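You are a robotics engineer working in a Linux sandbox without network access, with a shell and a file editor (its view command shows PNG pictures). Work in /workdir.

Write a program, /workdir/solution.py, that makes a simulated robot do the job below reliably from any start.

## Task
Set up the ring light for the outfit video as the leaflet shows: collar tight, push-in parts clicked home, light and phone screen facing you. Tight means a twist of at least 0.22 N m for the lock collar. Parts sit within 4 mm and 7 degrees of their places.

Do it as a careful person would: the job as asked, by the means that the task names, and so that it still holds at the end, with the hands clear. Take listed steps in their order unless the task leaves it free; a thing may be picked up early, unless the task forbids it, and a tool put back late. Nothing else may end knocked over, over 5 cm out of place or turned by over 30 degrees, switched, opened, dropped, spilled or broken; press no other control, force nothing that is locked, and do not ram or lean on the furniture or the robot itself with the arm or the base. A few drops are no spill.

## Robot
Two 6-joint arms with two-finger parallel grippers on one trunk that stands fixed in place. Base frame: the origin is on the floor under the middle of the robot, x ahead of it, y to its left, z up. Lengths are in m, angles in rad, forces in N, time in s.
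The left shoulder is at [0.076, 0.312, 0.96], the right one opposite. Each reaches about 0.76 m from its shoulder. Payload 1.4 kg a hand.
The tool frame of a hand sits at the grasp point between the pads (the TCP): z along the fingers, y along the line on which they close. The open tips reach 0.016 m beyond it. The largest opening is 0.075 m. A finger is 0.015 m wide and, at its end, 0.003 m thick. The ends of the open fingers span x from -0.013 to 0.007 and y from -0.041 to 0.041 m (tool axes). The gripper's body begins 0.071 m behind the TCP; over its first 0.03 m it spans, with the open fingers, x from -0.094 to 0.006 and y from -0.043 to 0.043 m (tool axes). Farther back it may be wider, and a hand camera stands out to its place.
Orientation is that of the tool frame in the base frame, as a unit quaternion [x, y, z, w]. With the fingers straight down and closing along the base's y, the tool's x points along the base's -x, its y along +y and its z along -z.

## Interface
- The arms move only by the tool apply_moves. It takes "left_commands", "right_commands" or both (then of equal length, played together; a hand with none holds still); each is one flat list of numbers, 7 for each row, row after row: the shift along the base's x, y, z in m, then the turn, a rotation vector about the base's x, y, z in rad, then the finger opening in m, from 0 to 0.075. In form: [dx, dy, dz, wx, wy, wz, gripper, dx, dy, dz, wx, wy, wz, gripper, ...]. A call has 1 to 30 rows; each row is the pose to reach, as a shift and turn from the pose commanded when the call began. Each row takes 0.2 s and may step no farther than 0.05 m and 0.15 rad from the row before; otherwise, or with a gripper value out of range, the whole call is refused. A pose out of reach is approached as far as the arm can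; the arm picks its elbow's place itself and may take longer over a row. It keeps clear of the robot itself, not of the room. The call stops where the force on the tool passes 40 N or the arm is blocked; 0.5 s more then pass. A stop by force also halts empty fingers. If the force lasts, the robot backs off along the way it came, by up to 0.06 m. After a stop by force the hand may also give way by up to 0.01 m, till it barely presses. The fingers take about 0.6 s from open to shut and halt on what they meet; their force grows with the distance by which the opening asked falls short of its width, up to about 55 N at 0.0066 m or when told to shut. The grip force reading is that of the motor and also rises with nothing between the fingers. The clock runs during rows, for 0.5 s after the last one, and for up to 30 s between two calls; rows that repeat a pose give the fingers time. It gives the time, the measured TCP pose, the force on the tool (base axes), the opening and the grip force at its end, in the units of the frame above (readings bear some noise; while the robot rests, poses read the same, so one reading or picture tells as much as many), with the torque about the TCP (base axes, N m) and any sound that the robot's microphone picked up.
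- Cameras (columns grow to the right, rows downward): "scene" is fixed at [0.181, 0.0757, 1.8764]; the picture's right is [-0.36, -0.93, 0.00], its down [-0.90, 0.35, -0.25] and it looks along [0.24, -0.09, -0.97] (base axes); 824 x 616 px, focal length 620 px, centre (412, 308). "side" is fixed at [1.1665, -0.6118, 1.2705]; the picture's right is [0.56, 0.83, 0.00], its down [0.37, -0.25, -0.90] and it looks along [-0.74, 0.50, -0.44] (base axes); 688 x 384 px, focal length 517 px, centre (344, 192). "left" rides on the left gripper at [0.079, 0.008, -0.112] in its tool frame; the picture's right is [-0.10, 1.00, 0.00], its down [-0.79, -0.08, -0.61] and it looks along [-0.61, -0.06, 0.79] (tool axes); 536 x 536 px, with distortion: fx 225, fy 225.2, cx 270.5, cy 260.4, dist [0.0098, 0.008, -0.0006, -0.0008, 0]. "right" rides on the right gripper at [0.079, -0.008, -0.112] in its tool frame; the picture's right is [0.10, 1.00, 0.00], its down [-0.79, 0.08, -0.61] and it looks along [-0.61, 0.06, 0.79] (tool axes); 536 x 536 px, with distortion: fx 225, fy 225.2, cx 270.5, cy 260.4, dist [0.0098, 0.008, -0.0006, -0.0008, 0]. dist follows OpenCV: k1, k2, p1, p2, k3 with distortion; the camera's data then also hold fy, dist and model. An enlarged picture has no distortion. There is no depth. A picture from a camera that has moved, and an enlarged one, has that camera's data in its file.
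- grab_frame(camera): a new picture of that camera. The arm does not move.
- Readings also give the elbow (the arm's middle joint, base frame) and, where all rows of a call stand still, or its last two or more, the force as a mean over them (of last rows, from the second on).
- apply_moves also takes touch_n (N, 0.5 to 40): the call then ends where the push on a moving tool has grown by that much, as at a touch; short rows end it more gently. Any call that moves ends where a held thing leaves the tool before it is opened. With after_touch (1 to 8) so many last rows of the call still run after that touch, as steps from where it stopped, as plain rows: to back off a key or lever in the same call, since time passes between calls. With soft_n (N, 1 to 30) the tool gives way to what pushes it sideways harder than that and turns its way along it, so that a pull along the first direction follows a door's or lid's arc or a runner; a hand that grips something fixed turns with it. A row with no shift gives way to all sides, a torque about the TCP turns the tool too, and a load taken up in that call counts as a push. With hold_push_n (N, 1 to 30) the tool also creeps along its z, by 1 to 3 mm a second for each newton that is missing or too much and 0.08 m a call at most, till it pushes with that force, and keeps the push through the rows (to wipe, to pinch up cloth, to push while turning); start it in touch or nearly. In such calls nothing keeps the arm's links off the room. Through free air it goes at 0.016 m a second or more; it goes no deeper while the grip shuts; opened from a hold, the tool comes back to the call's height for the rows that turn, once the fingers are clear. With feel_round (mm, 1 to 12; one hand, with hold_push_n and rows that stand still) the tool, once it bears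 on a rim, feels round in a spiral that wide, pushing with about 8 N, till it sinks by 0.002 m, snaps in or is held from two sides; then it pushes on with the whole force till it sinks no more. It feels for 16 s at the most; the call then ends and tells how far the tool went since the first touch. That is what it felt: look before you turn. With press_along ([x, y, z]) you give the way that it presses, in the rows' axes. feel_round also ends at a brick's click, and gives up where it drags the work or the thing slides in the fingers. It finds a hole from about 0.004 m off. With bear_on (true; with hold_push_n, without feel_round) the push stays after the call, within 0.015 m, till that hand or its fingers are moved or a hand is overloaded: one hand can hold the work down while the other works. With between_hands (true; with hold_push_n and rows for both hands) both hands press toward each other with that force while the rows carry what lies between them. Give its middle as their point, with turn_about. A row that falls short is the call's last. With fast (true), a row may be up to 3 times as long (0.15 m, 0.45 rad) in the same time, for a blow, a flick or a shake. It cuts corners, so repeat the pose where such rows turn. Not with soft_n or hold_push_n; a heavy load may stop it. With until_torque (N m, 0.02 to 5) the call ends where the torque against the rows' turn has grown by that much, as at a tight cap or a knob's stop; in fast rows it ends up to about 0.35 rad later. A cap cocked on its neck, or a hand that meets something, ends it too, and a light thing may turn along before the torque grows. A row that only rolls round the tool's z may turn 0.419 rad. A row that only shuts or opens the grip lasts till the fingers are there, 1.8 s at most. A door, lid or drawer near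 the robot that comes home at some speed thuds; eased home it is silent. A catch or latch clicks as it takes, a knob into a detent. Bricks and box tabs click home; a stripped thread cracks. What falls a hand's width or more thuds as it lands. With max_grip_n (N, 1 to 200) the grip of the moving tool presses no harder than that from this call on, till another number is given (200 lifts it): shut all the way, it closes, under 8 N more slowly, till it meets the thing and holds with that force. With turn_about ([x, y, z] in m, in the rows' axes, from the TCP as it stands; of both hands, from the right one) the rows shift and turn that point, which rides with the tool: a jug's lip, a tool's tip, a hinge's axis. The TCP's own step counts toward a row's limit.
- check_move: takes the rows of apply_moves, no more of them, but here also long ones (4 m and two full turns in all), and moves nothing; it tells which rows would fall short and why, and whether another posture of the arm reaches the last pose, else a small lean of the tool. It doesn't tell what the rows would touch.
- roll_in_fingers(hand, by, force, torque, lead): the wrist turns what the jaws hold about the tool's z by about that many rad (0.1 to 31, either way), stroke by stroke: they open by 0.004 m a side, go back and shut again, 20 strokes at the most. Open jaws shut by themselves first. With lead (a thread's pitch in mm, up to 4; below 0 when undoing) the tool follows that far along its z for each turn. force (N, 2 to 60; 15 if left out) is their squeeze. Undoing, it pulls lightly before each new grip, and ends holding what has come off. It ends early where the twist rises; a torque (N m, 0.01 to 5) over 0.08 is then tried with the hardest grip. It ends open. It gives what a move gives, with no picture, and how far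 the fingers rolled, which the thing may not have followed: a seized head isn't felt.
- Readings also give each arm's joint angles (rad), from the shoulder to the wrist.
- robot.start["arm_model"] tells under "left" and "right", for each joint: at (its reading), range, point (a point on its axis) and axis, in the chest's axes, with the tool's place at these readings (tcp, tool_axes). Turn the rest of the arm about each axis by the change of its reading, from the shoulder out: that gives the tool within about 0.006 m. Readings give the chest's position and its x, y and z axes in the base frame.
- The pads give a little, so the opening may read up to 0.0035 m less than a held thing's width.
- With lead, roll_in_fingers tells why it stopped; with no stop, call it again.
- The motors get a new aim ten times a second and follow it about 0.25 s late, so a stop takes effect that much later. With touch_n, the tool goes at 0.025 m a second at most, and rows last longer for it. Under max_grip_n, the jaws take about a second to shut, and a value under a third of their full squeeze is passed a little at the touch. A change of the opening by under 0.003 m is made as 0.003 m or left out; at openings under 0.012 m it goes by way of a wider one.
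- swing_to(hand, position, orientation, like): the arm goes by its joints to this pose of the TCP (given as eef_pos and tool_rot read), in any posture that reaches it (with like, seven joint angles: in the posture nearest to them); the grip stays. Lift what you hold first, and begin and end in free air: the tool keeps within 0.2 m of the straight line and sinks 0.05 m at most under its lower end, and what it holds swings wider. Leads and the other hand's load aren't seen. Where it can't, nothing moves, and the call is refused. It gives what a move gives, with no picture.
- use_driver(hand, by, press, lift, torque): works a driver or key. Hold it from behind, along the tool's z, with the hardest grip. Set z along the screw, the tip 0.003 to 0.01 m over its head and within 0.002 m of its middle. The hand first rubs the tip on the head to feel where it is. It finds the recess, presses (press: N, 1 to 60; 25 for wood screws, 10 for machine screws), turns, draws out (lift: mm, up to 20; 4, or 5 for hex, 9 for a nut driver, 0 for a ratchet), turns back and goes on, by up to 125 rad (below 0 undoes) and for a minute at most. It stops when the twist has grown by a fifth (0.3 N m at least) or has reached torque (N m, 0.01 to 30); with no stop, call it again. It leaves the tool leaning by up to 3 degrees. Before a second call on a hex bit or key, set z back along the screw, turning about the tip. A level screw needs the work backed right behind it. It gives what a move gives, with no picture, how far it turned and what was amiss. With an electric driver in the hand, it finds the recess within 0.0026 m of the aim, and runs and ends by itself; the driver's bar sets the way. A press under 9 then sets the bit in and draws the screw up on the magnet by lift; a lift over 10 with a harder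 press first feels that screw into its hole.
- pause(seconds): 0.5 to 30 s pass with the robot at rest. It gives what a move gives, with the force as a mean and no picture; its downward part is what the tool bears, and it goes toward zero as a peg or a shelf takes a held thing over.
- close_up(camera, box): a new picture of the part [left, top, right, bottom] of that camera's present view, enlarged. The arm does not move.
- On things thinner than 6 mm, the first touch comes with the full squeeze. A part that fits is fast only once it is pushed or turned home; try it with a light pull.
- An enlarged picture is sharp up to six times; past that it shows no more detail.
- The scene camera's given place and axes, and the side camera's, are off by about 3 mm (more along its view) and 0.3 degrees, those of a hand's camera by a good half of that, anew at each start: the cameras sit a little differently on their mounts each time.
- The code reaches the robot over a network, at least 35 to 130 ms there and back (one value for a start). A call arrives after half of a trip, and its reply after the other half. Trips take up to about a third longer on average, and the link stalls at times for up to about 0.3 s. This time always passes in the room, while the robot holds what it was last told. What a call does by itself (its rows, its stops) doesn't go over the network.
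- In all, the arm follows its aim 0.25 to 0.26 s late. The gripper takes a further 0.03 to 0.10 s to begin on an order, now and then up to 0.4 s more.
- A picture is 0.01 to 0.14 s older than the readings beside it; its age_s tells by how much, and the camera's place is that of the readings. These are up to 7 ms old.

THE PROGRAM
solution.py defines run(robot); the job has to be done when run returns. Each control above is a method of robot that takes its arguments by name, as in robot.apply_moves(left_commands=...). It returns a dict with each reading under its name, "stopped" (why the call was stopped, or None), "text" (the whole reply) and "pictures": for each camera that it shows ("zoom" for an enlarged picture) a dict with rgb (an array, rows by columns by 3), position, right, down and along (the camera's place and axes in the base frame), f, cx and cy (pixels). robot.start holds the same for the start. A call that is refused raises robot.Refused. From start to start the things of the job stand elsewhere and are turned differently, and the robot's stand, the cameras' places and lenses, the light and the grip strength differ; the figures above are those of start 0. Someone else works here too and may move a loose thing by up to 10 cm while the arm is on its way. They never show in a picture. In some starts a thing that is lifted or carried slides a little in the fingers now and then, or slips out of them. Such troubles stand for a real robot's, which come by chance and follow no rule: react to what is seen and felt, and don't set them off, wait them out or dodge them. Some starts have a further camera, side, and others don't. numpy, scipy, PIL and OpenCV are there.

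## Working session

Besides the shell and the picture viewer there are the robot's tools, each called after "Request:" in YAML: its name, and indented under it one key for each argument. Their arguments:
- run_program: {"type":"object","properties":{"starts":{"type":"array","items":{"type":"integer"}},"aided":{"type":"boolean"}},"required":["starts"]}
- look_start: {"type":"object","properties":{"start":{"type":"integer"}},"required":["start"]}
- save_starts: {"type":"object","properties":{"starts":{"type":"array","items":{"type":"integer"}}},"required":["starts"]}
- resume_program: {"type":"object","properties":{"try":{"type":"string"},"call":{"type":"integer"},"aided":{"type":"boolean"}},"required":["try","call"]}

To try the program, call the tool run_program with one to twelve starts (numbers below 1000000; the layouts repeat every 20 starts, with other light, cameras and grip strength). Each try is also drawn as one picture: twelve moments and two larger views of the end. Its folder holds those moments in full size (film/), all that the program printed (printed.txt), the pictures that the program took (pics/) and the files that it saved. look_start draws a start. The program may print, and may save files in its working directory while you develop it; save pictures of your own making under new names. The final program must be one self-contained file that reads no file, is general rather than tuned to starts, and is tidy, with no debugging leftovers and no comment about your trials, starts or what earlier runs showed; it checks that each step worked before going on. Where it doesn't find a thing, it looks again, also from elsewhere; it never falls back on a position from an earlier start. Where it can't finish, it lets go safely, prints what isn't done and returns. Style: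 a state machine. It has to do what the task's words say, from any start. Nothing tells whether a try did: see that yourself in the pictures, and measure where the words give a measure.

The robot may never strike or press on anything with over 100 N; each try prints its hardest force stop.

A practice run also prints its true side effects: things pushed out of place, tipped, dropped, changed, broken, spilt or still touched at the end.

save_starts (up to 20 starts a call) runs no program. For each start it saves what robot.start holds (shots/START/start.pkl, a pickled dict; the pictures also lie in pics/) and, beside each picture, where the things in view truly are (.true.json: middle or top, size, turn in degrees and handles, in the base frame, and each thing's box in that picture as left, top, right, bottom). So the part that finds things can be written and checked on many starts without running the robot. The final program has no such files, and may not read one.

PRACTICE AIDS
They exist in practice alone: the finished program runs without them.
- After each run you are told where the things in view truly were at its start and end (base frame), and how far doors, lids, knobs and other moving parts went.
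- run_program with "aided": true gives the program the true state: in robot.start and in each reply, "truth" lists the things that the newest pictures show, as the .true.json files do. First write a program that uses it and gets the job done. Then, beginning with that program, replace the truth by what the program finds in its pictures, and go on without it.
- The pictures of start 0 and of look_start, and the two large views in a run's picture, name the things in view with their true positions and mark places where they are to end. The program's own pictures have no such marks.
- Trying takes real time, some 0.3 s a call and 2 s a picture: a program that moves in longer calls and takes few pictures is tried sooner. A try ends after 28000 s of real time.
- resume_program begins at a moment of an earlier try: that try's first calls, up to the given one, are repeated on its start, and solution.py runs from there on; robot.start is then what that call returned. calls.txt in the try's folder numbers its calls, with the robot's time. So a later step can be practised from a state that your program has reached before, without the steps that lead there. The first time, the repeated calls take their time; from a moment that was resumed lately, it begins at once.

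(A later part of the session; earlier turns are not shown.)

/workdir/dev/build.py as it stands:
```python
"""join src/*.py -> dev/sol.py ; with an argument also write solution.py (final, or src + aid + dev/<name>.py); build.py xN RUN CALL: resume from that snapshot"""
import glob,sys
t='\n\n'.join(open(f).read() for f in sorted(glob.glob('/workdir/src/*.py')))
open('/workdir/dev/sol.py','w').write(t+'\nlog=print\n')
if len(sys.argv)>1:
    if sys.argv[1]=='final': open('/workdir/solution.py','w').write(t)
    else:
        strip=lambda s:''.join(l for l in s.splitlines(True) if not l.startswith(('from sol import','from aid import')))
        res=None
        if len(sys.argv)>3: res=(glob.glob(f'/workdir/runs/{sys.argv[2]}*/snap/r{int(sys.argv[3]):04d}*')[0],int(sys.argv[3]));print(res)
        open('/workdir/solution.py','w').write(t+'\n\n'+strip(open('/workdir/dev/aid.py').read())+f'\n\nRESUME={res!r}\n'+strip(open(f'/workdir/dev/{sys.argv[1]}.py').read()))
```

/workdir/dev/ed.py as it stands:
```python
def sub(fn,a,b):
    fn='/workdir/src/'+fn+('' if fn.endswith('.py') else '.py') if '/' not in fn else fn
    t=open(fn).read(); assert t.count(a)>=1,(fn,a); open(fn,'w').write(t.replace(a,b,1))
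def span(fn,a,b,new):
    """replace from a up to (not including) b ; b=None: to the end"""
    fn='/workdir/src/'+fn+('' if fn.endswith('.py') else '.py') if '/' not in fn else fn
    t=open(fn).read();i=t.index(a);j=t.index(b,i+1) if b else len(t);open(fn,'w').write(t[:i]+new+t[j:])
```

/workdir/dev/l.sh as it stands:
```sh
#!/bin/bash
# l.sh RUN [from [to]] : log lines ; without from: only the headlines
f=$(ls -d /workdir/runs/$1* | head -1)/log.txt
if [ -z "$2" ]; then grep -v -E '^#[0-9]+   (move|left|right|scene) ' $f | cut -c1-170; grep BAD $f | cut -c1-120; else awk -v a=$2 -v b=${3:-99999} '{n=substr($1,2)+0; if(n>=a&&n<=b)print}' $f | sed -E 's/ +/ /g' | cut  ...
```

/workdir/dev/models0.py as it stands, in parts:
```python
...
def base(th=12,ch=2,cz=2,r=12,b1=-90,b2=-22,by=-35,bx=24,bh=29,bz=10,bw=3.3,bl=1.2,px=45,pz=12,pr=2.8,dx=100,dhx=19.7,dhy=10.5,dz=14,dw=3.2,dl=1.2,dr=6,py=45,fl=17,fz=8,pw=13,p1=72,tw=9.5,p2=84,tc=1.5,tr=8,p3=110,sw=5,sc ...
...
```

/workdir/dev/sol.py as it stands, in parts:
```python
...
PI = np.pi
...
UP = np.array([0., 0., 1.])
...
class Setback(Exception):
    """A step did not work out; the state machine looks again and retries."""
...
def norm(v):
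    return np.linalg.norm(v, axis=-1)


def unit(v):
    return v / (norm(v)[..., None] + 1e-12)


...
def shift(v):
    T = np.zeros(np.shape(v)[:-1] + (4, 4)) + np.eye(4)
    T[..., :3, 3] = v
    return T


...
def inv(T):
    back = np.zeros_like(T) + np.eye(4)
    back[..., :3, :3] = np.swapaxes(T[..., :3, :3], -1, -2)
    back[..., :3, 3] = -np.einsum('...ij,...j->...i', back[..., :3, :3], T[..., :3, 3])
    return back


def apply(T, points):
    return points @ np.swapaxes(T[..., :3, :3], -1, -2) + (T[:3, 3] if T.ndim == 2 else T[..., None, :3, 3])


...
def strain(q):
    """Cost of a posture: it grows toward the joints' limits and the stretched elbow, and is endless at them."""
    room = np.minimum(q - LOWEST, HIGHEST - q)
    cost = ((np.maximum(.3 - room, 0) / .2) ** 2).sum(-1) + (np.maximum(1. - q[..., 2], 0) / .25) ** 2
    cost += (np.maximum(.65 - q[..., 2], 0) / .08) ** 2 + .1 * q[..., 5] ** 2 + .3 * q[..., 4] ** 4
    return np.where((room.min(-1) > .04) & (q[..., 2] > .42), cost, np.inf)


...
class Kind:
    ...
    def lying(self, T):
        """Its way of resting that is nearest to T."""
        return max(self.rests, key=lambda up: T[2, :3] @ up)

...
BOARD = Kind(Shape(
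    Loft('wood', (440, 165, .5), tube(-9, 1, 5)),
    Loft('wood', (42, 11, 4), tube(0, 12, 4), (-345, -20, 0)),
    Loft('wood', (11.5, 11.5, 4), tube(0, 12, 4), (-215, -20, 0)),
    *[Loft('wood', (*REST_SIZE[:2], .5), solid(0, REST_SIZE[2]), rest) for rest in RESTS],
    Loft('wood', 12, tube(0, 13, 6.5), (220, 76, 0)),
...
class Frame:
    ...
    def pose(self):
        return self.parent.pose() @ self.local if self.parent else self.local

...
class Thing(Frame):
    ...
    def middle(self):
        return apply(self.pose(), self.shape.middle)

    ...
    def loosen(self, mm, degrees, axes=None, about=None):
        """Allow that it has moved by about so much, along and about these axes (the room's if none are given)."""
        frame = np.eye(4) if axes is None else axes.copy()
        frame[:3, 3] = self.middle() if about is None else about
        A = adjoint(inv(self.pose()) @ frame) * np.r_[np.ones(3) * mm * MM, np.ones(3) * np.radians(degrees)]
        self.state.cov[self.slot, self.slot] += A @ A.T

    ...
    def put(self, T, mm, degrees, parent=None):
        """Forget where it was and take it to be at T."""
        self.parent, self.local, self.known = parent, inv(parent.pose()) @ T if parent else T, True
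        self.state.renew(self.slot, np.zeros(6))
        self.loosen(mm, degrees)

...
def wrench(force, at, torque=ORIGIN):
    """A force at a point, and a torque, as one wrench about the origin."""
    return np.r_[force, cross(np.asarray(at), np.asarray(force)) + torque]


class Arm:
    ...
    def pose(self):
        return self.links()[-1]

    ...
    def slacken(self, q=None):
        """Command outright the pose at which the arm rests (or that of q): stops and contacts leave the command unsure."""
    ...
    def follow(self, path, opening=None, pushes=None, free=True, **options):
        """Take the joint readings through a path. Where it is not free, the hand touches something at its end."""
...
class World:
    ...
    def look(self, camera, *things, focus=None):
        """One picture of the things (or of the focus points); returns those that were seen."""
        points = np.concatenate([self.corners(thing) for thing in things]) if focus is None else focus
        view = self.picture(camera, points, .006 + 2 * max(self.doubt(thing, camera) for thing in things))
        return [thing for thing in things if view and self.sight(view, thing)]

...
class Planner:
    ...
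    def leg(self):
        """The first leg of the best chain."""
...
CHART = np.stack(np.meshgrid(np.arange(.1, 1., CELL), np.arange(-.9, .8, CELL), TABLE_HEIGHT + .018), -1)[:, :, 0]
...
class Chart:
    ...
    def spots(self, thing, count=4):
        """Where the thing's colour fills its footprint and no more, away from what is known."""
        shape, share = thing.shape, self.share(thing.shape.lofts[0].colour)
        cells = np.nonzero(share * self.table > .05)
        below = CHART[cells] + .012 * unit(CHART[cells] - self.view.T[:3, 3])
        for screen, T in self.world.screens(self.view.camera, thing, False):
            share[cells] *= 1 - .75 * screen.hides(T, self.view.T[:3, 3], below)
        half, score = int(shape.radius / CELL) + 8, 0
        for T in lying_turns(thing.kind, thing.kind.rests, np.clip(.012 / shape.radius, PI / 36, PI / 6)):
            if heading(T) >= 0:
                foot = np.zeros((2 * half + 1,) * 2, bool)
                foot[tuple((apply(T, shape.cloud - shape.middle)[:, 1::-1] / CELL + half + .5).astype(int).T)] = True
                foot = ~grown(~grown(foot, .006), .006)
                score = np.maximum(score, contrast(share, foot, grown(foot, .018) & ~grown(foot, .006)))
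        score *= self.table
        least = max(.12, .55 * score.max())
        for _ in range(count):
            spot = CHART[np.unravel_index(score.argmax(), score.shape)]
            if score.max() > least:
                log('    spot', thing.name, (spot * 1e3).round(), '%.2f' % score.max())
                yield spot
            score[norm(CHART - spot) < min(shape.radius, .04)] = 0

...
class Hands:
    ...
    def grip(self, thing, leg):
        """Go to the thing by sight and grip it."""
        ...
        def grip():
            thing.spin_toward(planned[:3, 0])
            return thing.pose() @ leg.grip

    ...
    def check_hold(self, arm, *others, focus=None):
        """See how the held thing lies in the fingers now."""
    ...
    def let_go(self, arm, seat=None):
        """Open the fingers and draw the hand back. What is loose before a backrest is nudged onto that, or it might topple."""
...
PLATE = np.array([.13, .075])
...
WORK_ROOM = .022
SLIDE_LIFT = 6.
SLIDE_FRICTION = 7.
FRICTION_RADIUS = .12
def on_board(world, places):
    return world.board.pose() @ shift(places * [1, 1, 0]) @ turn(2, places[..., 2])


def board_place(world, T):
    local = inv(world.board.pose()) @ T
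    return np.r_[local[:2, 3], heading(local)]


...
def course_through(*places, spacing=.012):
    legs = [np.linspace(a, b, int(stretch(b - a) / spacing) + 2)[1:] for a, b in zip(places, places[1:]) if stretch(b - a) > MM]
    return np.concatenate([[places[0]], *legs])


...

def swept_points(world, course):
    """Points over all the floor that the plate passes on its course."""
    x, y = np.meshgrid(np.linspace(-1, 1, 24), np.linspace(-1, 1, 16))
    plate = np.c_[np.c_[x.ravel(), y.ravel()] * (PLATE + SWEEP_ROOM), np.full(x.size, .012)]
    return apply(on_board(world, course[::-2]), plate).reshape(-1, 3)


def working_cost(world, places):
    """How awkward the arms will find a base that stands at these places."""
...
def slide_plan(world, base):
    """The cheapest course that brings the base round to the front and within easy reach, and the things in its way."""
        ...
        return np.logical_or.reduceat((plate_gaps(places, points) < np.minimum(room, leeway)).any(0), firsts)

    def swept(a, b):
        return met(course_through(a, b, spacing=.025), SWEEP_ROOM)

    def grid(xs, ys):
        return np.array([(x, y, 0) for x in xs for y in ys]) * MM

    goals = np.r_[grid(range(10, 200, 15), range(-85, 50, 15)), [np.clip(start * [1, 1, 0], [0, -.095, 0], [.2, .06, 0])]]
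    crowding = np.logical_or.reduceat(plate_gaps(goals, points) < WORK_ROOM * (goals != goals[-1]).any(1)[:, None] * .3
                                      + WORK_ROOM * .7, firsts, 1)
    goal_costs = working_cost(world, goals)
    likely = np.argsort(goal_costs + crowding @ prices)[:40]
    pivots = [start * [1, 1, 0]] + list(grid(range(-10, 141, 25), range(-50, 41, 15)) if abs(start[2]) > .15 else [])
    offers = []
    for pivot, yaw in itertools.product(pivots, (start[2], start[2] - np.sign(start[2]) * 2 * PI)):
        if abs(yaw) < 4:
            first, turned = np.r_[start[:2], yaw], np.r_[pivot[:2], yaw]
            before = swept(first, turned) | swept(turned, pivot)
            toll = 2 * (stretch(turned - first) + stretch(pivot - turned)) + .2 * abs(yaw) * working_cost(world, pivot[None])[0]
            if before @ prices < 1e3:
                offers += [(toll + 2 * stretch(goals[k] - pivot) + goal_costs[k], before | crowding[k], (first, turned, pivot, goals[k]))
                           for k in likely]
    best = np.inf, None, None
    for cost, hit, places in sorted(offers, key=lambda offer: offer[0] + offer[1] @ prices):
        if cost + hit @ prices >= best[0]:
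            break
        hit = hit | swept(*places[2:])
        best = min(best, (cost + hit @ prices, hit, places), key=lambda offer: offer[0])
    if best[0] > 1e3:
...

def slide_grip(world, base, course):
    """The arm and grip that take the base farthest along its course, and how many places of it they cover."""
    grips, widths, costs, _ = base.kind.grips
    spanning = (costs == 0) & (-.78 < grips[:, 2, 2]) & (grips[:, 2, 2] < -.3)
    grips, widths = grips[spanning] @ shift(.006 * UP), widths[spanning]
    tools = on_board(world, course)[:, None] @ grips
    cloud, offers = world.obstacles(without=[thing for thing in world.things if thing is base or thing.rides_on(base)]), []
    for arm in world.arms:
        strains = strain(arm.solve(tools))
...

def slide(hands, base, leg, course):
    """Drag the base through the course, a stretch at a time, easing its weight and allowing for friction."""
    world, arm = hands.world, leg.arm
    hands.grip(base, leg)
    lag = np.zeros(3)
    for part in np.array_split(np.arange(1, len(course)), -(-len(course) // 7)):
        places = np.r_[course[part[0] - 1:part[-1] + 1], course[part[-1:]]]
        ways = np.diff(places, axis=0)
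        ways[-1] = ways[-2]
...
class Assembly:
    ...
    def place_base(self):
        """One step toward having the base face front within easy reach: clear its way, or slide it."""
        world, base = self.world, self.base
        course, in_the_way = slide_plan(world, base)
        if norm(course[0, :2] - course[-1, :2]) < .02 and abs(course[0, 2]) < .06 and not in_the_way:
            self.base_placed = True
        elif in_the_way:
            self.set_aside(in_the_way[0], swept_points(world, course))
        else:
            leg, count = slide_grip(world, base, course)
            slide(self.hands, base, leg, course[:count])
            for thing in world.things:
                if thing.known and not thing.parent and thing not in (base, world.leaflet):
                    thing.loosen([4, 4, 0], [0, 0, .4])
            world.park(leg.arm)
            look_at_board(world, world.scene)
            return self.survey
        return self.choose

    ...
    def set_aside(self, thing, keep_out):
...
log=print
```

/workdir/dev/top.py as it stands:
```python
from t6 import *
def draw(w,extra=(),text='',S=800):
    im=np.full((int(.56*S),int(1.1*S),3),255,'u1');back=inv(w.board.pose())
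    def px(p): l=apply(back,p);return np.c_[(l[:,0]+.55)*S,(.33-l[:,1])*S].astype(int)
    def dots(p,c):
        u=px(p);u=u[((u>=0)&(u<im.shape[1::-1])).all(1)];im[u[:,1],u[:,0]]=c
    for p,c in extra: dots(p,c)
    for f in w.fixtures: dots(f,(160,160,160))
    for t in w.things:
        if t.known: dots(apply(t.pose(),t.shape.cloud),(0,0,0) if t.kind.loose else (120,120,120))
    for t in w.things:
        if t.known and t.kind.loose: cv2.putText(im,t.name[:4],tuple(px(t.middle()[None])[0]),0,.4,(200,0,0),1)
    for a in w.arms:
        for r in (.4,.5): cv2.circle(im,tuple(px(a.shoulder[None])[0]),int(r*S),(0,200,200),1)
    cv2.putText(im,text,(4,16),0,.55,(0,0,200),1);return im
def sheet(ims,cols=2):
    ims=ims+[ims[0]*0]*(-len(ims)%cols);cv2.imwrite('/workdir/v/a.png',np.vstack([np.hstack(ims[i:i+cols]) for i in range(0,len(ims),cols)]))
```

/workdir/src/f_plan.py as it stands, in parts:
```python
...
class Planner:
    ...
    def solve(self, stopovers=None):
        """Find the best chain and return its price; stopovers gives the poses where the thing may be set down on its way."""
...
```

```bash
cd /workdir/src; grep -n -A32 '^class Kind' b_shapes.py; grep -n -B1 -A22 '^BASE =' b_shapes.py; grep -n -A8 '^CROSSBAR =' b_shapes.py; grep -n 'POST =\|RESTS\|^BOARD\|HOLDERS' b_shapes.py; cd ../dev; ./l.sh 037_start27 2>/dev/null | grep -E 'SLIDE|slide|STATE|SETBACK' | head -50
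```

```text
233:class Kind:
234-    shape: Shape
235-    turns: int = 1
236-    holds: tuple = ()
237-    rests: tuple = ((0, 0, 1),)
238-    mass: float = .03
239-    squeeze: float = 200.
240-    squash: float = 0.
241-    loose: bool = True
242-    thin: bool = False
243-    buttons: tuple = ()
244-
245-    @cached_property
246-    def symmetries(self):
247-        return turn(2, np.arange(self.turns) * 2 * PI / self.turns)
248-
249-    @property
250-    def round(self):
251-        return self.turns > 4
252-
253-    def lying(self, T):
254-        """Its way of resting that is nearest to T."""
255-        return max(self.rests, key=lambda up: T[2, :3] @ up)
256-
257-    @cached_property
258-    def grips(self):
259-        """Tool poses in the part's frame that the part itself leaves free, with their widths, costs and roughness."""
260-        found, buttons = [], np.reshape(self.buttons, (-1, 3)) * MM
261-        pitches = np.radians(np.arange(0, 360, 5 if self.loose and not self.round else 10))
262-        for hold in self.holds:
263-            width = hold.width * MM
264-            hand = hand_hulls(min(width + .014, OPEN))
265-            needed = min(.004, (OPEN - width) / 2 - .001)
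290-
291:BASE = Kind(Shape(
292-    Loft('white', (130, 75, 12), solid(0, 15, head=(2.5, 3))),
293-    *[Loft('black', (23.6, 28.6, 3), tube(15, 25, 2.9, 1.8), bay) for bay in BAYS],
294-    *[Loft('yellow', (2, 8, .2), solid(15, 15.3), np.add(bay, (x, 0, 0))) for bay in BAYS for x in (-8, 8)],
295-    Loft('grey', 2.8, solid(15, 27), PIN),
296-    Loft('black', (19.6, 10.6, 5), tube(15, 30.6, 2.9, 1.8), DOCK),
297-    Loft('copper', (13, 13, 2), [(15, None), (15, -4.3), (25, 0), (73.2, 0), (73.2, None)], POST),
298-    Loft('copper', (9.25, 9.25, .5), solid(73.2, 85, head=(1.8, 3)), POST),
299-    Loft('grey', 7.5, solid(85, 109), POST),
300-    Loft('grey', (4.6, 4.6, .5), solid(109, 129, head=(1.5, 3)), POST)),
301-    holds=(Hold(X, (0, 45, 55), 29), Hold(Y, (0, 45, 55), 29)), mass=0.)
302-BATTERY = Kind(Shape(
303-    Loft('blue', (20, 25, 2), solid(0, 25.3, (1.5, 2), (1.5, 2.3))),
304-    Loft('white', (12, 17, .2), tube(25.3, 25.4, 1.27)),
305-    Loft('white', (7.3, 2.85, .2), solid(25.3, 25.4))),
306-    2, (Hold(X, (0, 0, 18), 40), Hold(Y, (0, 0, 18), 50), Hold(X, (0, 0, 12), 40, .5), Hold(Y, (0, 0, 12), 50, .5)),
307-    FLAT + SIDES)
308-REMOTE = Kind(Shape(
309-    Loft('yellow', (16, 7, 3.3), solid(0, 52, (1.7, 1.9), (2.1, 4.1))),
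310-    Loft('black', 8, solid(7, 7.5), (0, 0, 34), tipped=True)),
311-    1, (Hold(X, (0, 0, 38), 32), Hold(X, (0, 0, 26), 32, .3), Hold(X, (0, 0, 12), 32, 1), Hold(Z, (0, 0, 26), 52, 1),
312-        Hold(Y, (0, 0, 6.5), 14, 2, rough=True)), FLAT + SIDES, buttons=((0, -7, 34),))
313-KNOB = Kind(Shape(
327:CROSSBAR = Kind(Shape(
328-    Loft('black', (16, 16, 6), tube(0, 11.4, 6)),
329-    *[Loft('black', (67.5, 13.46, 1), solid(0, 11.4), (x, 0, 0)) for x in (-83.5, 83.5)],
330-    Loft('copper', (11.27, 11.27, 4.5), tube(11.4, 26, 4.7, 1.8), (-SOCKET, 0, 0)),
331-    Loft('grey', 10.27, tube(11.4, 26, 6, 1.8), (SOCKET, 0, 0))),
332-    1, (Hold(Y, (0, 0, 6), 32), Hold(Y, (0, 0, 9), 32, 1.5), *[Hold(Y, (x, 0, 8.5), 27, 3) for x in (-30, 30)],
333-        Hold(X, (-SOCKET, 0, 22), 22.5, 5, rough=True), Hold(X, (SOCKET, 0, 22), 20.5, 6, rough=True)), FLAT + SIDES[2:], .1)
334-CRADLE = Kind(Shape(
335-    Loft('white', (6, 6, .5), solid(0, 15.3, (1.2, 2))),
285:POST = (0, 45, 0)
354:BOARD_HEIGHT = .009
355:RESTS = ((-360, -120, 0), (-180, -120, 0))
357:BOARD = Kind(Shape(
361:    *[Loft('wood', (*REST_SIZE[:2], .5), solid(0, REST_SIZE[2]), rest) for rest in RESTS],
364:HOLDERS = {RING: (-300, 100, 0), PHONE: (-345, -20, 0), CRADLE: (-215, -20, 0)}
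#0 STATE survey battery t 0.0 wall 0
#33 STATE place_base battery t 61.9 wall 88
#54 STATE place_base battery t 87.7 wall 112
#73 STATE place_base battery t 115.2 wall 139
#84 SLIDE miss [  5.99 -12.72 -61.21] tilt [-0.    0.01  1.  ] z 0.7331165764719276
#90 SLIDE miss [   2.52    0.5  -131.88] tilt [-0.    0.01  1.  ] z 0.7295755192794167
#100 STATE survey battery t 163.5 wall 243
#115 STATE place_base battery t 163.5 wall 265
#128 SLIDE miss [  -4.28   -0.23 -226.28] tilt [-0.01  0.    1.  ] z 0.7303381784608578
#130 SLIDE miss [ 10.22   3.07 -89.23] tilt [-0.02  0.01  1.  ] z 0.7307024584012612
#132 SLIDE miss [  4.86   0.2  -18.3 ] tilt [-0.    0.02  1.  ] z 0.7286461031469852
#140 STATE survey battery t 213.9 wall 350
#153 STATE place_base battery t 213.9 wall 363
#154 STATE fetch battery t 213.9 wall 364
#162 STATE insert battery t 228.5 wall 378
#183 STATE inspect battery t 256.6 wall 424
#185 STATE fetch second battery t 256.6 wall 426
#198 STATE insert second battery t 276.0 wall 453
#218 STATE inspect second battery t 302.9 wall 503
#220 STATE fetch remote t 302.9 wall 506
#224 SETBACK no grip reaches the remote in ['fetch', '_p', 'plan']
#224 STATE recover remote t 313.0 wall 519
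#226 STATE survey remote t 316.9 wall 523
#238 STATE fetch remote t 322.2 wall 541
#238 SETBACK no grip reaches the remote in ['fetch', '_p', 'plan']
#238 STATE recover remote t 322.2 wall 541
#240 STATE survey remote t 328.1 wall 545
#251 STATE fetch remote t 328.1 wall 557
#251 SETBACK no grip reaches the remote in ['fetch', '_p', 'plan']
#251 STATE recover remote t 328.1 wall 557
#253 STATE survey remote t 333.4 wall 560
#265 STATE fetch remote t 333.4 wall 573
#265 SETBACK no grip reaches the remote in ['fetch', '_p', 'plan']
```

```bash
cd /workdir/dev; ./l.sh 037_start27 73 140 2>/dev/null | cut -c1-200 | grep -v settle | grep -vE '^#[0-9]+ +scene' | head -70
```

```text
#73 STATE place_base battery t 115.2 wall 139
#74 move right 16 travel park at [ 241. -468. 1125.] short [-2.8 1.2 -6.1] 1.3deg F [ 2. -0. 3.] w42.5
#75 move left 24 travel grip at [460. 34. 813.] short [ 2.7 -0.1 0.2] 0.9deg F [-2. 4. 1.] w47.0
#76 left base ok q0.69 s0 n567 moved [ 0.5 -0. -0.2] 0.2deg err [ 3.4 -1.2 2.1] cpu0.2
#77 move left 5 line grip at [485. 42. 793.] short [ 0.4 -2.1 2.8] 0.8deg F [-3. 2. 1.] w47.0
#78 left base ok q0.69 s0 n542 moved [ 0.2 0.7 -0.3] 0.1deg err [ 3.5 -1. 2. ] cpu0.1
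#79 move left 5 line grip at [502. 47. 784.] short [-0.7 1.6 -2.7] 0.6deg F [-3. 2. 0.] w47.0
#83 move left 8 slide place_base at [493. -26. 789.] short [-5.8 -5.1 -9.5] 2.0deg F [ 0. 10. -6.] w30.0 push [-1. -7. 6.]
#84 left base ok q0.70 s2 n490 moved [ 4.4 0.6 -5.4] 2.7deg err [ 2.4 -6.1 4.6] cpu0.2
#84 SLIDE miss [ 5.99 -12.72 -61.21] tilt [-0. 0.01 1. ] z 0.7331165764719276
#85 move left 8 slide place_base at [507. -40. 792.] short [ -6.4 -8.1 -12.1] 3.6deg F [ 3. -2. -5.] w34.0 push [0. 0. 6.]
#86 left base BAD q0.22 s3 n427 moved [-0.3 -4. -6.4] 9.5deg err [-6.2 -7.2 3.3] cpu0.5
#87 left base BAD q0.36 s1 n501 moved [-0.3 0.1 0.7] 6.2deg err [ 4.8 -6.9 3.8] cpu0.4
#88 SAYS ['heard: thud']
#88 move right 20 travel watcher at [ 425. -204. 883.] short [2.7 1. 1.3] 1.1deg F [ 1. -1. 2.] w42.5
#89 right base ok q0.71 s4 n558 moved [-2.8 8. -4. ] 9.1deg err [ 4.4 -0.8 1.7] cpu0.3
#90 move right 20 travel park at [ 240. -465. 1120.] short [-1.3 -2.4 0.2] 1.3deg F [ 0. 0. -3.] w42.5
#90 SLIDE miss [ 2.52 0.5 -131.88] tilt [-0. 0.01 1. ] z 0.7295755192794167
#91 SAYS ['stopped in row 8 (left hand): the force on the tool passed its limit at 40 N (the readings are from after the stop); the commanded pose is now the measured one']
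#92 move left 8 slide place_base at [534. -58. 791.] short [ -4.7 -11.1 -9.5] 4.1deg F [ 1. -1. -2.] w31.8 push [0. 0. 6.]
#93 move left 3 slide place_base at [547. -62. 800.] short [-13.5 10.1 -19.9] 4.6deg F [ 2. -1. 6.] w9.6
#96 move left 8 line let_go at [511. -33. 830.] short [ 1.6 -0.9 4.4] 0.7deg F [ 1. -1. -0.] w37.7
#97 left base ok q0.67 s15 n549 moved [-12.5 15.6 1.3] 13.5deg err [ 4.9 -2.6 0.6] cpu0.4
#98 move left 27 travel park at [ 147. 471. 1105.] short [-2.5 1.4 -6.3] 1.3deg F [1. 0. 0.] w37.7
#100 STATE survey battery t 163.5 wall 243
#113 spot crossbar [745. 693. 738.] 0.25
#114 guises 0.38/0.41/0.04/87 0.51/0.37/0.07/13 0.46/0.52/0.17/103 0.36/0.53/0.18/103 0.14/0.20/-0.16/78 0.04/0.20/-0.16/78 0.46/0.56/0.21/103
#115 STATE place_base battery t 163.5 wall 265
#116 move right 24 travel grip at [512. -78. 813.] short [1.1 2.2 7.3] 1.7deg F [-3. -1. 2.] w46.6
#117 right base ok q0.67 s0 n604 moved [ 0.1 0.4 -0.2] 0.3deg err [ 4.4 -1.6 1. ] cpu0.4
#118 move right 4 line grip at [521. -54. 797.] short [-2.4 1.7 -0.7] 0.2deg F [-3. -2. 1.] w46.6
#119 right base ok q0.68 s0 n597 moved [-0.1 0.7 0.1] 0.2deg err [ 4.4 -1.2 1. ] cpu0.1
#120 move right 5 line grip at [522. -38. 781.] short [ 1. -1. -0.7] 0.3deg F [-3. -3. 2.] w46.6
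#123 move right 7 slide place_base at [532. -52. 786.] short [ 2.7 -6.1 -7.4] 2.9deg F [ 4. 1. -5.] w32.2 push [0. 0. 6.]
#124 right base BAD q0.41 s4 n586 moved [ 4. -9. -2.2] 12.5deg err [-0.4 6.3 4.4] cpu0.5
#125 right base BAD q0.24 s3 n343 moved [ 8.8 3.4 13.9] 26.8deg err [-0.4 6.3 4.2] cpu0.5
#126 move left 24 travel watcher at [397. 7. 881.] short [1.7 0.8 1.8] 0.9deg F [-1. 1. 2.] w37.7
#127 left base ok q0.70 s3 n507 moved [ 4.4 -9. -3.3] 14.7deg err [ 4.6 -4.2 1.4] cpu0.2
#128 move left 24 travel park at [ 145. 474. 1099.] short [-0.9 -0.5 -1.4] 1.2deg F [ 1. 0. -3.] w37.7
#128 SLIDE miss [ -4.28 -0.23 -226.28] tilt [-0.01 0. 1. ] z 0.7303381784608578
#129 move right 7 slide place_base at [551. -67. 788.] short [ -1.9 -19.3 -7.7] 3.7deg F [-5. -2. -5.] w30.7 push [0. 0. 6.]
#130 right base ok q0.67 s1 n581 moved [-3.7 -2.1 -3.4] 1.2deg err [ 7. -5.9 2.2] cpu0.5
#130 SLIDE miss [ 10.22 3.07 -89.23] tilt [-0.02 0.01 1. ] z 0.7307024584012612
#131 move right 7 slide place_base at [ 523. -111. 788.] short [ -9.6 -17.8 -8.1] 4.3deg F [0. 5. 0.] w28.9 push [-6. -4. 6.]
#132 right base ok q0.68 s1 n575 moved [-1.9 4. -1.4] 5.8deg err [ 2.9 -5.6 0.1] cpu0.5
#132 SLIDE miss [ 4.86 0.2 -18.3 ] tilt [-0. 0.02 1. ] z 0.7286461031469852
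#133 move right 3 slide place_base at [ 526. -106. 790.] short [-13.1 -4.8 -10.9] 4.2deg F [1. 4. 3.] w28.5
#136 move right 8 line let_go at [ 491. -107. 831.] short [-1.8 0. -0.7] 0.2deg F [ 3. 1. -2.] w46.6
#137 right base ok q0.68 s3 n590 moved [-2.9 7.5 1.4] 6.2deg err [ 4.2 -2.8 0.4] cpu0.5
#138 move right 20 travel park at [ 238. -467. 1120.] short [ 1.1 -0.5 -1.4] 1.0deg F [ 0. 0. -2.] w46.6
#140 STATE survey battery t 213.9 wall 350
```

```bash
cd /workdir/src; sed -n 283,290p b_shapes.py; sed -n 352,367p b_shapes.py; cd ../dev; for r in 22 23 26 27 28 29 30 31; do echo == $r; ./l.sh 037_start$r 2>/dev/null | grep -E 'SETBACK|END|stopped' | cut -c1-150 | head -8; done
```

```text
SIDES = ((1, 0, 0), (-1, 0, 0), (0, 1, 0), (0, -1, 0))
FLAT = ((0, 0, 1), (0, 0, -1))
POST = (0, 45, 0)
BAYS = ((-92, -36, 0), (-24, -36, 0))
PIN = (42, -36, 0)
DOCK = (98, -36, 0)
SOCKET = 135.6


TABLE_HEIGHT = .72
BOARD_HEIGHT = .009
RESTS = ((-360, -120, 0), (-180, -120, 0))
REST_SIZE = (6, 25, 6)
BOARD = Kind(Shape(
    Loft('wood', (440, 165, .5), tube(-9, 1, 5)),
    Loft('wood', (42, 11, 4), tube(0, 12, 4), (-345, -20, 0)),
    Loft('wood', (11.5, 11.5, 4), tube(0, 12, 4), (-215, -20, 0)),
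    *[Loft('wood', (*REST_SIZE[:2], .5), solid(0, REST_SIZE[2]), rest) for rest in RESTS],
    Loft('wood', 12, tube(0, 13, 6.5), (220, 76, 0)),
    Loft('wood', (21.5, 12, 4), tube(0, 12, 4), (370, -22, 0))), loose=False)
HOLDERS = {RING: (-300, 100, 0), PHONE: (-345, -20, 0), CRADLE: (-215, -20, 0)}
LEAFLET = Kind(Shape(
    Loft('white', (210, 148.5, .2), solid(-2, 0), (0, 74.2, 130), tipped=2 / 3),
    Loft('white', (210, 95, .2), solid(0, 3), (0, 95, 0))), loose=False)
== 22
#49 SETBACK the right arm cannot reach there in ['place_base', 'set_aside', 'set_down', 'travel', 'route']
#90 SETBACK the right arm cannot reach there in ['place_base', 'set_aside', 'set_down', 'let_go', 'line', 'straight']
#128 SAYS ['stopped in row 5 (right hand): the force on the tool passed its limit at 40 N (the readings are from after the stop); the commanded pose i
#162 SAYS ['stopped in row 5 (left hand): the force on the tool passed its limit at 40 N (the readings are from after the stop); the commanded pose is
#544 SAYS ['stopped in row 16 (right hand): the torque grew by the amount asked; the commanded pose is now the measured one']
    stopped = self.world.move(**{self.side + '_commands': np.ravel(rows).tolist()}, **options)
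== 23
#76 SETBACK the right arm finds no clear way in ['place_base', 'park', 'travel', 'route']
#500 SAYS ['stopped in row 16 (right hand): the torque grew by the amount asked; the commanded pose is now the measured one']
#759 END wall 1767
== 26
#419 SAYS ['stopped in row 15 (right hand): the torque grew by the amount asked; the commanded pose is now the measured one']
#589 SAYS ['stopped in row 4 (left hand): the arm was blocked; the commanded pose is now the measured one']
#670 END wall 1635
== 27
#91 SAYS ['stopped in row 8 (left hand): the force on the tool passed its limit at 40 N (the readings are from after the stop); the commanded pose is 
#224 SETBACK no grip reaches the remote in ['fetch', '_p', 'plan']
#238 SETBACK no grip reaches the remote in ['fetch', '_p', 'plan']
#251 SETBACK no grip reaches the remote in ['fetch', '_p', 'plan']
#265 SETBACK no grip reaches the remote in ['fetch', '_p', 'plan']
== 28
#69 SETBACK the battery is not where it was in ['fetch', 'take', 'grip']
#237 SETBACK the fingers missed the knob in ['fetch', 'take', 'grip']
#266 SETBACK the fingers missed the knob in ['fetch', 'take', 'grip']
#295 SETBACK the fingers missed the knob in ['fetch', 'take', 'grip']
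== 29
#117 SAYS ['stopped in row 8 (left hand): the arm was blocked; the commanded pose is now the measured one']
#152 SAYS ['stopped in row 5 (left hand): the force on the tool passed its limit at 40 N (the readings are from after the stop); the commanded pose is
#548 SAYS ['stopped in row 13 (right hand): the torque grew by the amount asked; the commanded pose is now the measured one']
#779 END wall 1796
== 30
#491 SAYS ['stopped in row 15 (right hand): the torque grew by the amount asked; the commanded pose is now the measured one']
#726 END wall 1692
== 31
#284 SETBACK no grip reaches the crossbar in ['fetch', '_p', 'plan']
#296 SETBACK no grip reaches the crossbar in ['fetch', '_p', 'plan']
#307 SETBACK no grip reaches the crossbar in ['fetch', '_p', 'plan']
#318 SETBACK no grip reaches the crossbar in ['fetch', '_p', 'plan']
```

```bash
cd /workdir/dev; cat > /tmp/e.py <<'EOF'
from ed import *
sub('i_slide','SLIDE_LIFT = 6.\n','RIM = .155\n')
sub('i_slide','def swept_points(','''def overhang(places):
    """How far the plate's corners pass the board's raised rim."""
    return max((abs(places[:, 1]) + abs(np.c_[np.sin(places[:, 2]), np.cos(places[:, 2])]) @ PLATE).max() - RIM, 0)


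def swept_points(''')
sub('i_slide','range(-85, 50, 15)','range(-78, 50, 15)')
sub('i_slide','list(grid(range(-10, 141, 25), range(-50, 41, 15))','list(grid(range(-25, 141, 25), range(-45, 41, 15))')
sub('i_slide','''working_cost(world, pivot[None])[0]
''','''working_cost(world, pivot[None])[0]
            toll += 120 * overhang(course_through(turned, pivot)) * (abs(yaw) > .15)
''')
span('i_slide','def slide(hands',None,'''def drag(hands, base, leg, places, lag):
    """Drag the gripped base through a few places, leading it by its friction and its lag. Returns whether it went freely."""
    world, arm = hands.world, leg.arm
    ways = np.diff(places, axis=0)[[*range(len(places) - 1), -1]]
    aims = on_board(world, np.r_[places[1:], places[-1:]] + np.outer(np.linspace(0, 1, len(places) + 1)[1:] ** .5, lag))
    pushes = [wrench(world.board.pose()[:3, :2] @ way[:2], T[:3, 3], way[2] * FRICTION_RADIUS * UP)
              for T, way in zip(aims, unit(ways * [1, 1, FRICTION_RADIUS]) * SLIDE_FRICTION)]
    path = arm.solve(aims @ leg.grip)
    free = np.isfinite(strain(path)).all() and not arm.follow(path, pushes=pushes, free=False)
    base.loosen([4, 4, 4], [3, 3, 8], about=arm.pose()[:3, 3])
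    hands.check_hold(arm)
    return free


def slide(hands, base, leg, course):
    """Take the base along the course, a stretch at a time, for as long as it follows the hand."""
    world, arm = hands.world, leg.arm
    hands.grip(base, leg)
    parts, lag = np.array_split(np.arange(1, len(course)), -(-len(course) // 5)), np.zeros(3)
    for part in parts + [parts[-1][-1:]] * 2:
        if not drag(hands, base, leg, course[part[0] - 1:part[-1] + 1], lag):
            break
        miss = course[part[-1]] - board_place(world, base.pose())
        miss[2] = (miss[2] + PI) % (2 * PI) - PI
        slipped = abs(arm.width - arm.held_width) > .0035 or (arm.pose() - base.pose() @ leg.grip)[2, 3] > .009
        log('SLIDE miss', miss * 1e3, 'tilt', base.pose()[:3, 2], 'z', base.pose()[2, 3], slipped)
        arrived = part[-1] == len(course) - 1 and norm(miss[:2]) < .008 and abs(miss[2]) < .03
        if arrived or slipped or norm(miss[:2]) > .025 or abs(miss[2]) > .3:
            break
        lag = (lag + .7 * miss).clip([-.02, -.02, -.2], [.02, .02, .2])
    arm.slacken()
    hands.let_go(arm)
    base.put(on_board(world, board_place(world, base.pose())), [6, 6, .7], [.4, .4, 3])
    if not world.look(arm.camera, base):
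        raise Setback('the base is not where it was slid to')
''')
sub('g_find','''        score *= self.table
''','''        score *= self.table * (abs(apply(inv(self.world.board.pose()), CHART)[..., 0]) < BOARD.shape.high[0] + .14)
''')
sub('k_job','''        course, in_the_way = slide_plan(world, base)
        if norm(course[0, :2] - course[-1, :2]) < .02 and abs(course[0, 2]) < .06 and not in_the_way:
            self.base_placed = True
        elif in_the_way:
            self.set_aside(in_the_way[0], swept_points(world, course))
''','''        course, in_the_way = slide_plan(world, base)
        if norm(course[0, :2] - course[-1, :2]) < .02 and abs(course[0, 2]) < .06 and not in_the_way:
            self.base_placed = True
        elif in_the_way or teeters(world, self.parts['crossbar']):
            self.set_aside((in_the_way or [self.parts['crossbar']])[0], swept_points(world, course))
''')
sub('i_slide','def slide_grip(','''def teeters(world, thing):
    """Whether a thing lies so near the table's edge and so askew that a jolt to the board might tip it off."""
    T = thing.pose()
    return not thing.parent and not thing.moves and board_place(world, shift(thing.middle()))[1] < -.14 and T[2, :3] @ thing.kind.lying(T) < .99


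def slide_grip(''')
EOF
./py /tmp/e.py; python build.py; cat t21.py
```

```text
"""offline plan of the whole job from detected worlds (real state machine, hands mocked)"""
from top import *
from det import Fake
import aid,sol,sys
OUT=[]
aid.log=sol.log=lambda *a:OUT.append(f'{a[1][:4]} {a[2]}') if a[0]=='PLAN' else None
sol.examine=lambda *a:None
def world(n):
    r=Fake(n);A=Assembly(r);w=A.world;d=pickle.load(open(f'/workdir/dev/worlds/{n}.pkl','rb'))
    for a in w.arms: a.note_angles(a.home.copy())
    w.board.put(d['board'],1,.1);w.leaflet.put(d['leaflet'],1,1);w.fixtures.append(d['clutter']);used=[]
    for name,t in A.parts.items():
        T=d[name]
        if T is None:
            o=[o for o in r.truth+truths(n%20) if o['name']==TRUE[name.split()[-1]] and all(norm(np.subtract(o['centre'],u))>.02 for u in used)][0];used.append(o['centre'])
            T=shift(o['centre'])@turn(2,np.radians(o['yaw']))@turn(0,PI/2*(o['tilt']>50))@shift(-t.shape.middle)
        o=[o for o in r.truth if o['name']==TRUE[name.split()[-1]]];o=min(o,key=lambda o:norm(o['centre']-apply(T,t.shape.middle))) if o else None
        if o and t.kind.loose and o['tilt']<3: T=shift(o['centre'])@turn(2,np.radians(o['yaw']))@shift(-t.shape.middle)
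        if n==27 and name=='remote': T=shift(o['centre'])@turn(1,np.radians(54))@turn(2,PI)@shift(-t.shape.middle)
        t.put(T,1,1)
    H=A.hands
    def take(thing,leg): H.thing,H.leg=thing,leg
    def set_down(arm,T): H.thing.put(T,1,1);OUT.append('v')
    def put_away(thing):
        arm=H.leg.arm;thing.parent,thing.local=arm,inv(H.leg.grip);arm.width=H.leg.width;Hands.put_away(H,thing);arm.width=OPEN
    H.take,H.set_down,H.put_away=take,set_down,put_away
    return A,w
def fetch(A):
    for _ in range(8):
        s=A.fetch()
        if s==A.insert: return True
    raise Setback('loops')
def job(n):
    A,w=world(n);base=A.base;OUT[:]=[str(n)];t0=time.process_time()
    try:
        for it in range(8):
            course,block=slide_plan(w,base)
            if not block: break
            try: A.set_aside(block[0],swept_points(w,course))
            except Setback as e: OUT.append(f'[{e}]')
        while len(course)>1:
            leg,cut=slide_grip(w,base,course);OUT.append(f'SLIDE {leg.arm.side[0]}{cut}');course=course[cut-1:];base.put(on_board(w,course[0]),1,1)
    except Setback as e: OUT.append(f'[{e}]')
    for part,seat in A.seats.items():
        k=len(OUT)
        try:
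            fetch(A)
            if len(OUT)==k+1 and float(OUT[-1].split('/')[1].split(':')[0])<7: OUT.pop()
        except Setback as e: OUT.append(f'[{e}]')
        part.put(seat.pose(),1,1,seat.host);A.done.add(part)
    print(' '.join(OUT),'cpu%.0f'%(time.process_time()-t0),flush=True)
if __name__=='__main__':
    for n in sys.argv[1:]: job(int(n))
```

```bash
cd /workdir/dev; cat > /tmp/e.py <<'EOF'
from ed import *
sub('i_slide','''    arm.slacken()
    hands.let_go(arm)''','''    hands.let_go(arm)''')
sub('/workdir/dev/t21.py',"            if not block: break\n","            block=block or [A.parts['crossbar']]*int(len(course)>2 and teeters(w,A.parts['crossbar']))\n            if not block: break\n")
sub('/workdir/dev/t21.py',"OUT.append(f'SLIDE {leg.arm.side[0]}{cut}')","OUT.append(f'SLIDE {leg.arm.side[0]}{cut}o{overhang(course[:cut])*1e3:.0f}')")
EOF
./py /tmp/e.py; python build.py; (./py t21.py 21 22 23 27 29 31 > /tmp/a.txt 2>&1 &  ./py t21.py 32 33 34 36 37 39 > /tmp/b.txt 2>&1; wait); cat /tmp/a.txt /tmp/b.txt | cut -c1-520
```

```text
21 cros 3/6:l20>0 v SLIDE r31o14 remo 24/32:r48>40,r5>5 remo 6/17:r48>42~-16,r5>5 remo 0/1:r28>43 v remo 1/1:r15>15 cros 2/14:l0>0,r35>35 v cros 2/4:r35>35 micr 5/7:r11>80 cpu17
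22 batt 1/2:r5>5 v cros 1/4:l11>0 v SLIDE r32o0 SLIDE r17o0 micr 22/56:r30>31,r10>80 micr 7/24:r44>49~32,r10>80 micr 0/3:r28>49 v micr 2/4:r10>80 cpu13
23 cros 2/5:l7>0 v SLIDE r32o23 cros 3/26:l0>0,r5>5 v cros 7/11:r5>5 cpu10
27 cros 1/3:l13>0 v SLIDE l25o29 SLIDE r9o0 remo 4/76:r51>15,r55>35,r65>25,r20>70 v remo 3/63:r55>35,r65>25,r20>70 v remo 2/53:r65>25,r20>70 v remo 20/22:r20>70 remo 6/15:r30>60,r0>0 v remo 0/0:r0>0 phon 4/8:l30>30 cpu22
29 batt 0/1:r0>0 v coll 2/5:r20>20 v SLIDE l36o29 wind 4/8:r31>87 cpu10
31 SLIDE r24o3 seco 1/11:r38>50,r0>0 v seco 1/2:r0>0 cros 5/22:r5>5,r5>5 v cros 5/7:r5>5 cpu9
32 seco 0/1:r0>0 v knob 1/2:r2>2 v SLIDE r27o6 micr 9/13:r15>88 micr 9/13:r15>88 cpu21
33 coll 1/3:r2>2 v SLIDE l31o20 cpu10
34 SLIDE r25o25 remo 0/7:r5>5,r5>5 v remo 0/1:r5>5 phon 4/8:l20>20 cpu7
36 batt 0/2:r5>5 v SLIDE l30o32 cros 20/22:l45>45 cpu9
37 batt 0/1:r0>0 v SLIDE l30o37 coll 19/21:r54>78 coll 19/21:r54>78 coll 3/5:r48>72 micr 16/40:r30>30 micr 11/18:r53>50~-32 micr 11/18:r53>50~-32 micr 0/2:r28>50 v coll 3/5:r48>72 phon 4/8:l40>40 cpu11
39 wind 1/2:r21>20 v SLIDE r34o0 seco none seco 4/16:r40>40~16,l20>20 seco 0/1:r28>40 v seco 1/2:r15>15 cros 6/8:r5>5 micr 5/9:r15>88 phon 4/8:l41>40 cpu12
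```

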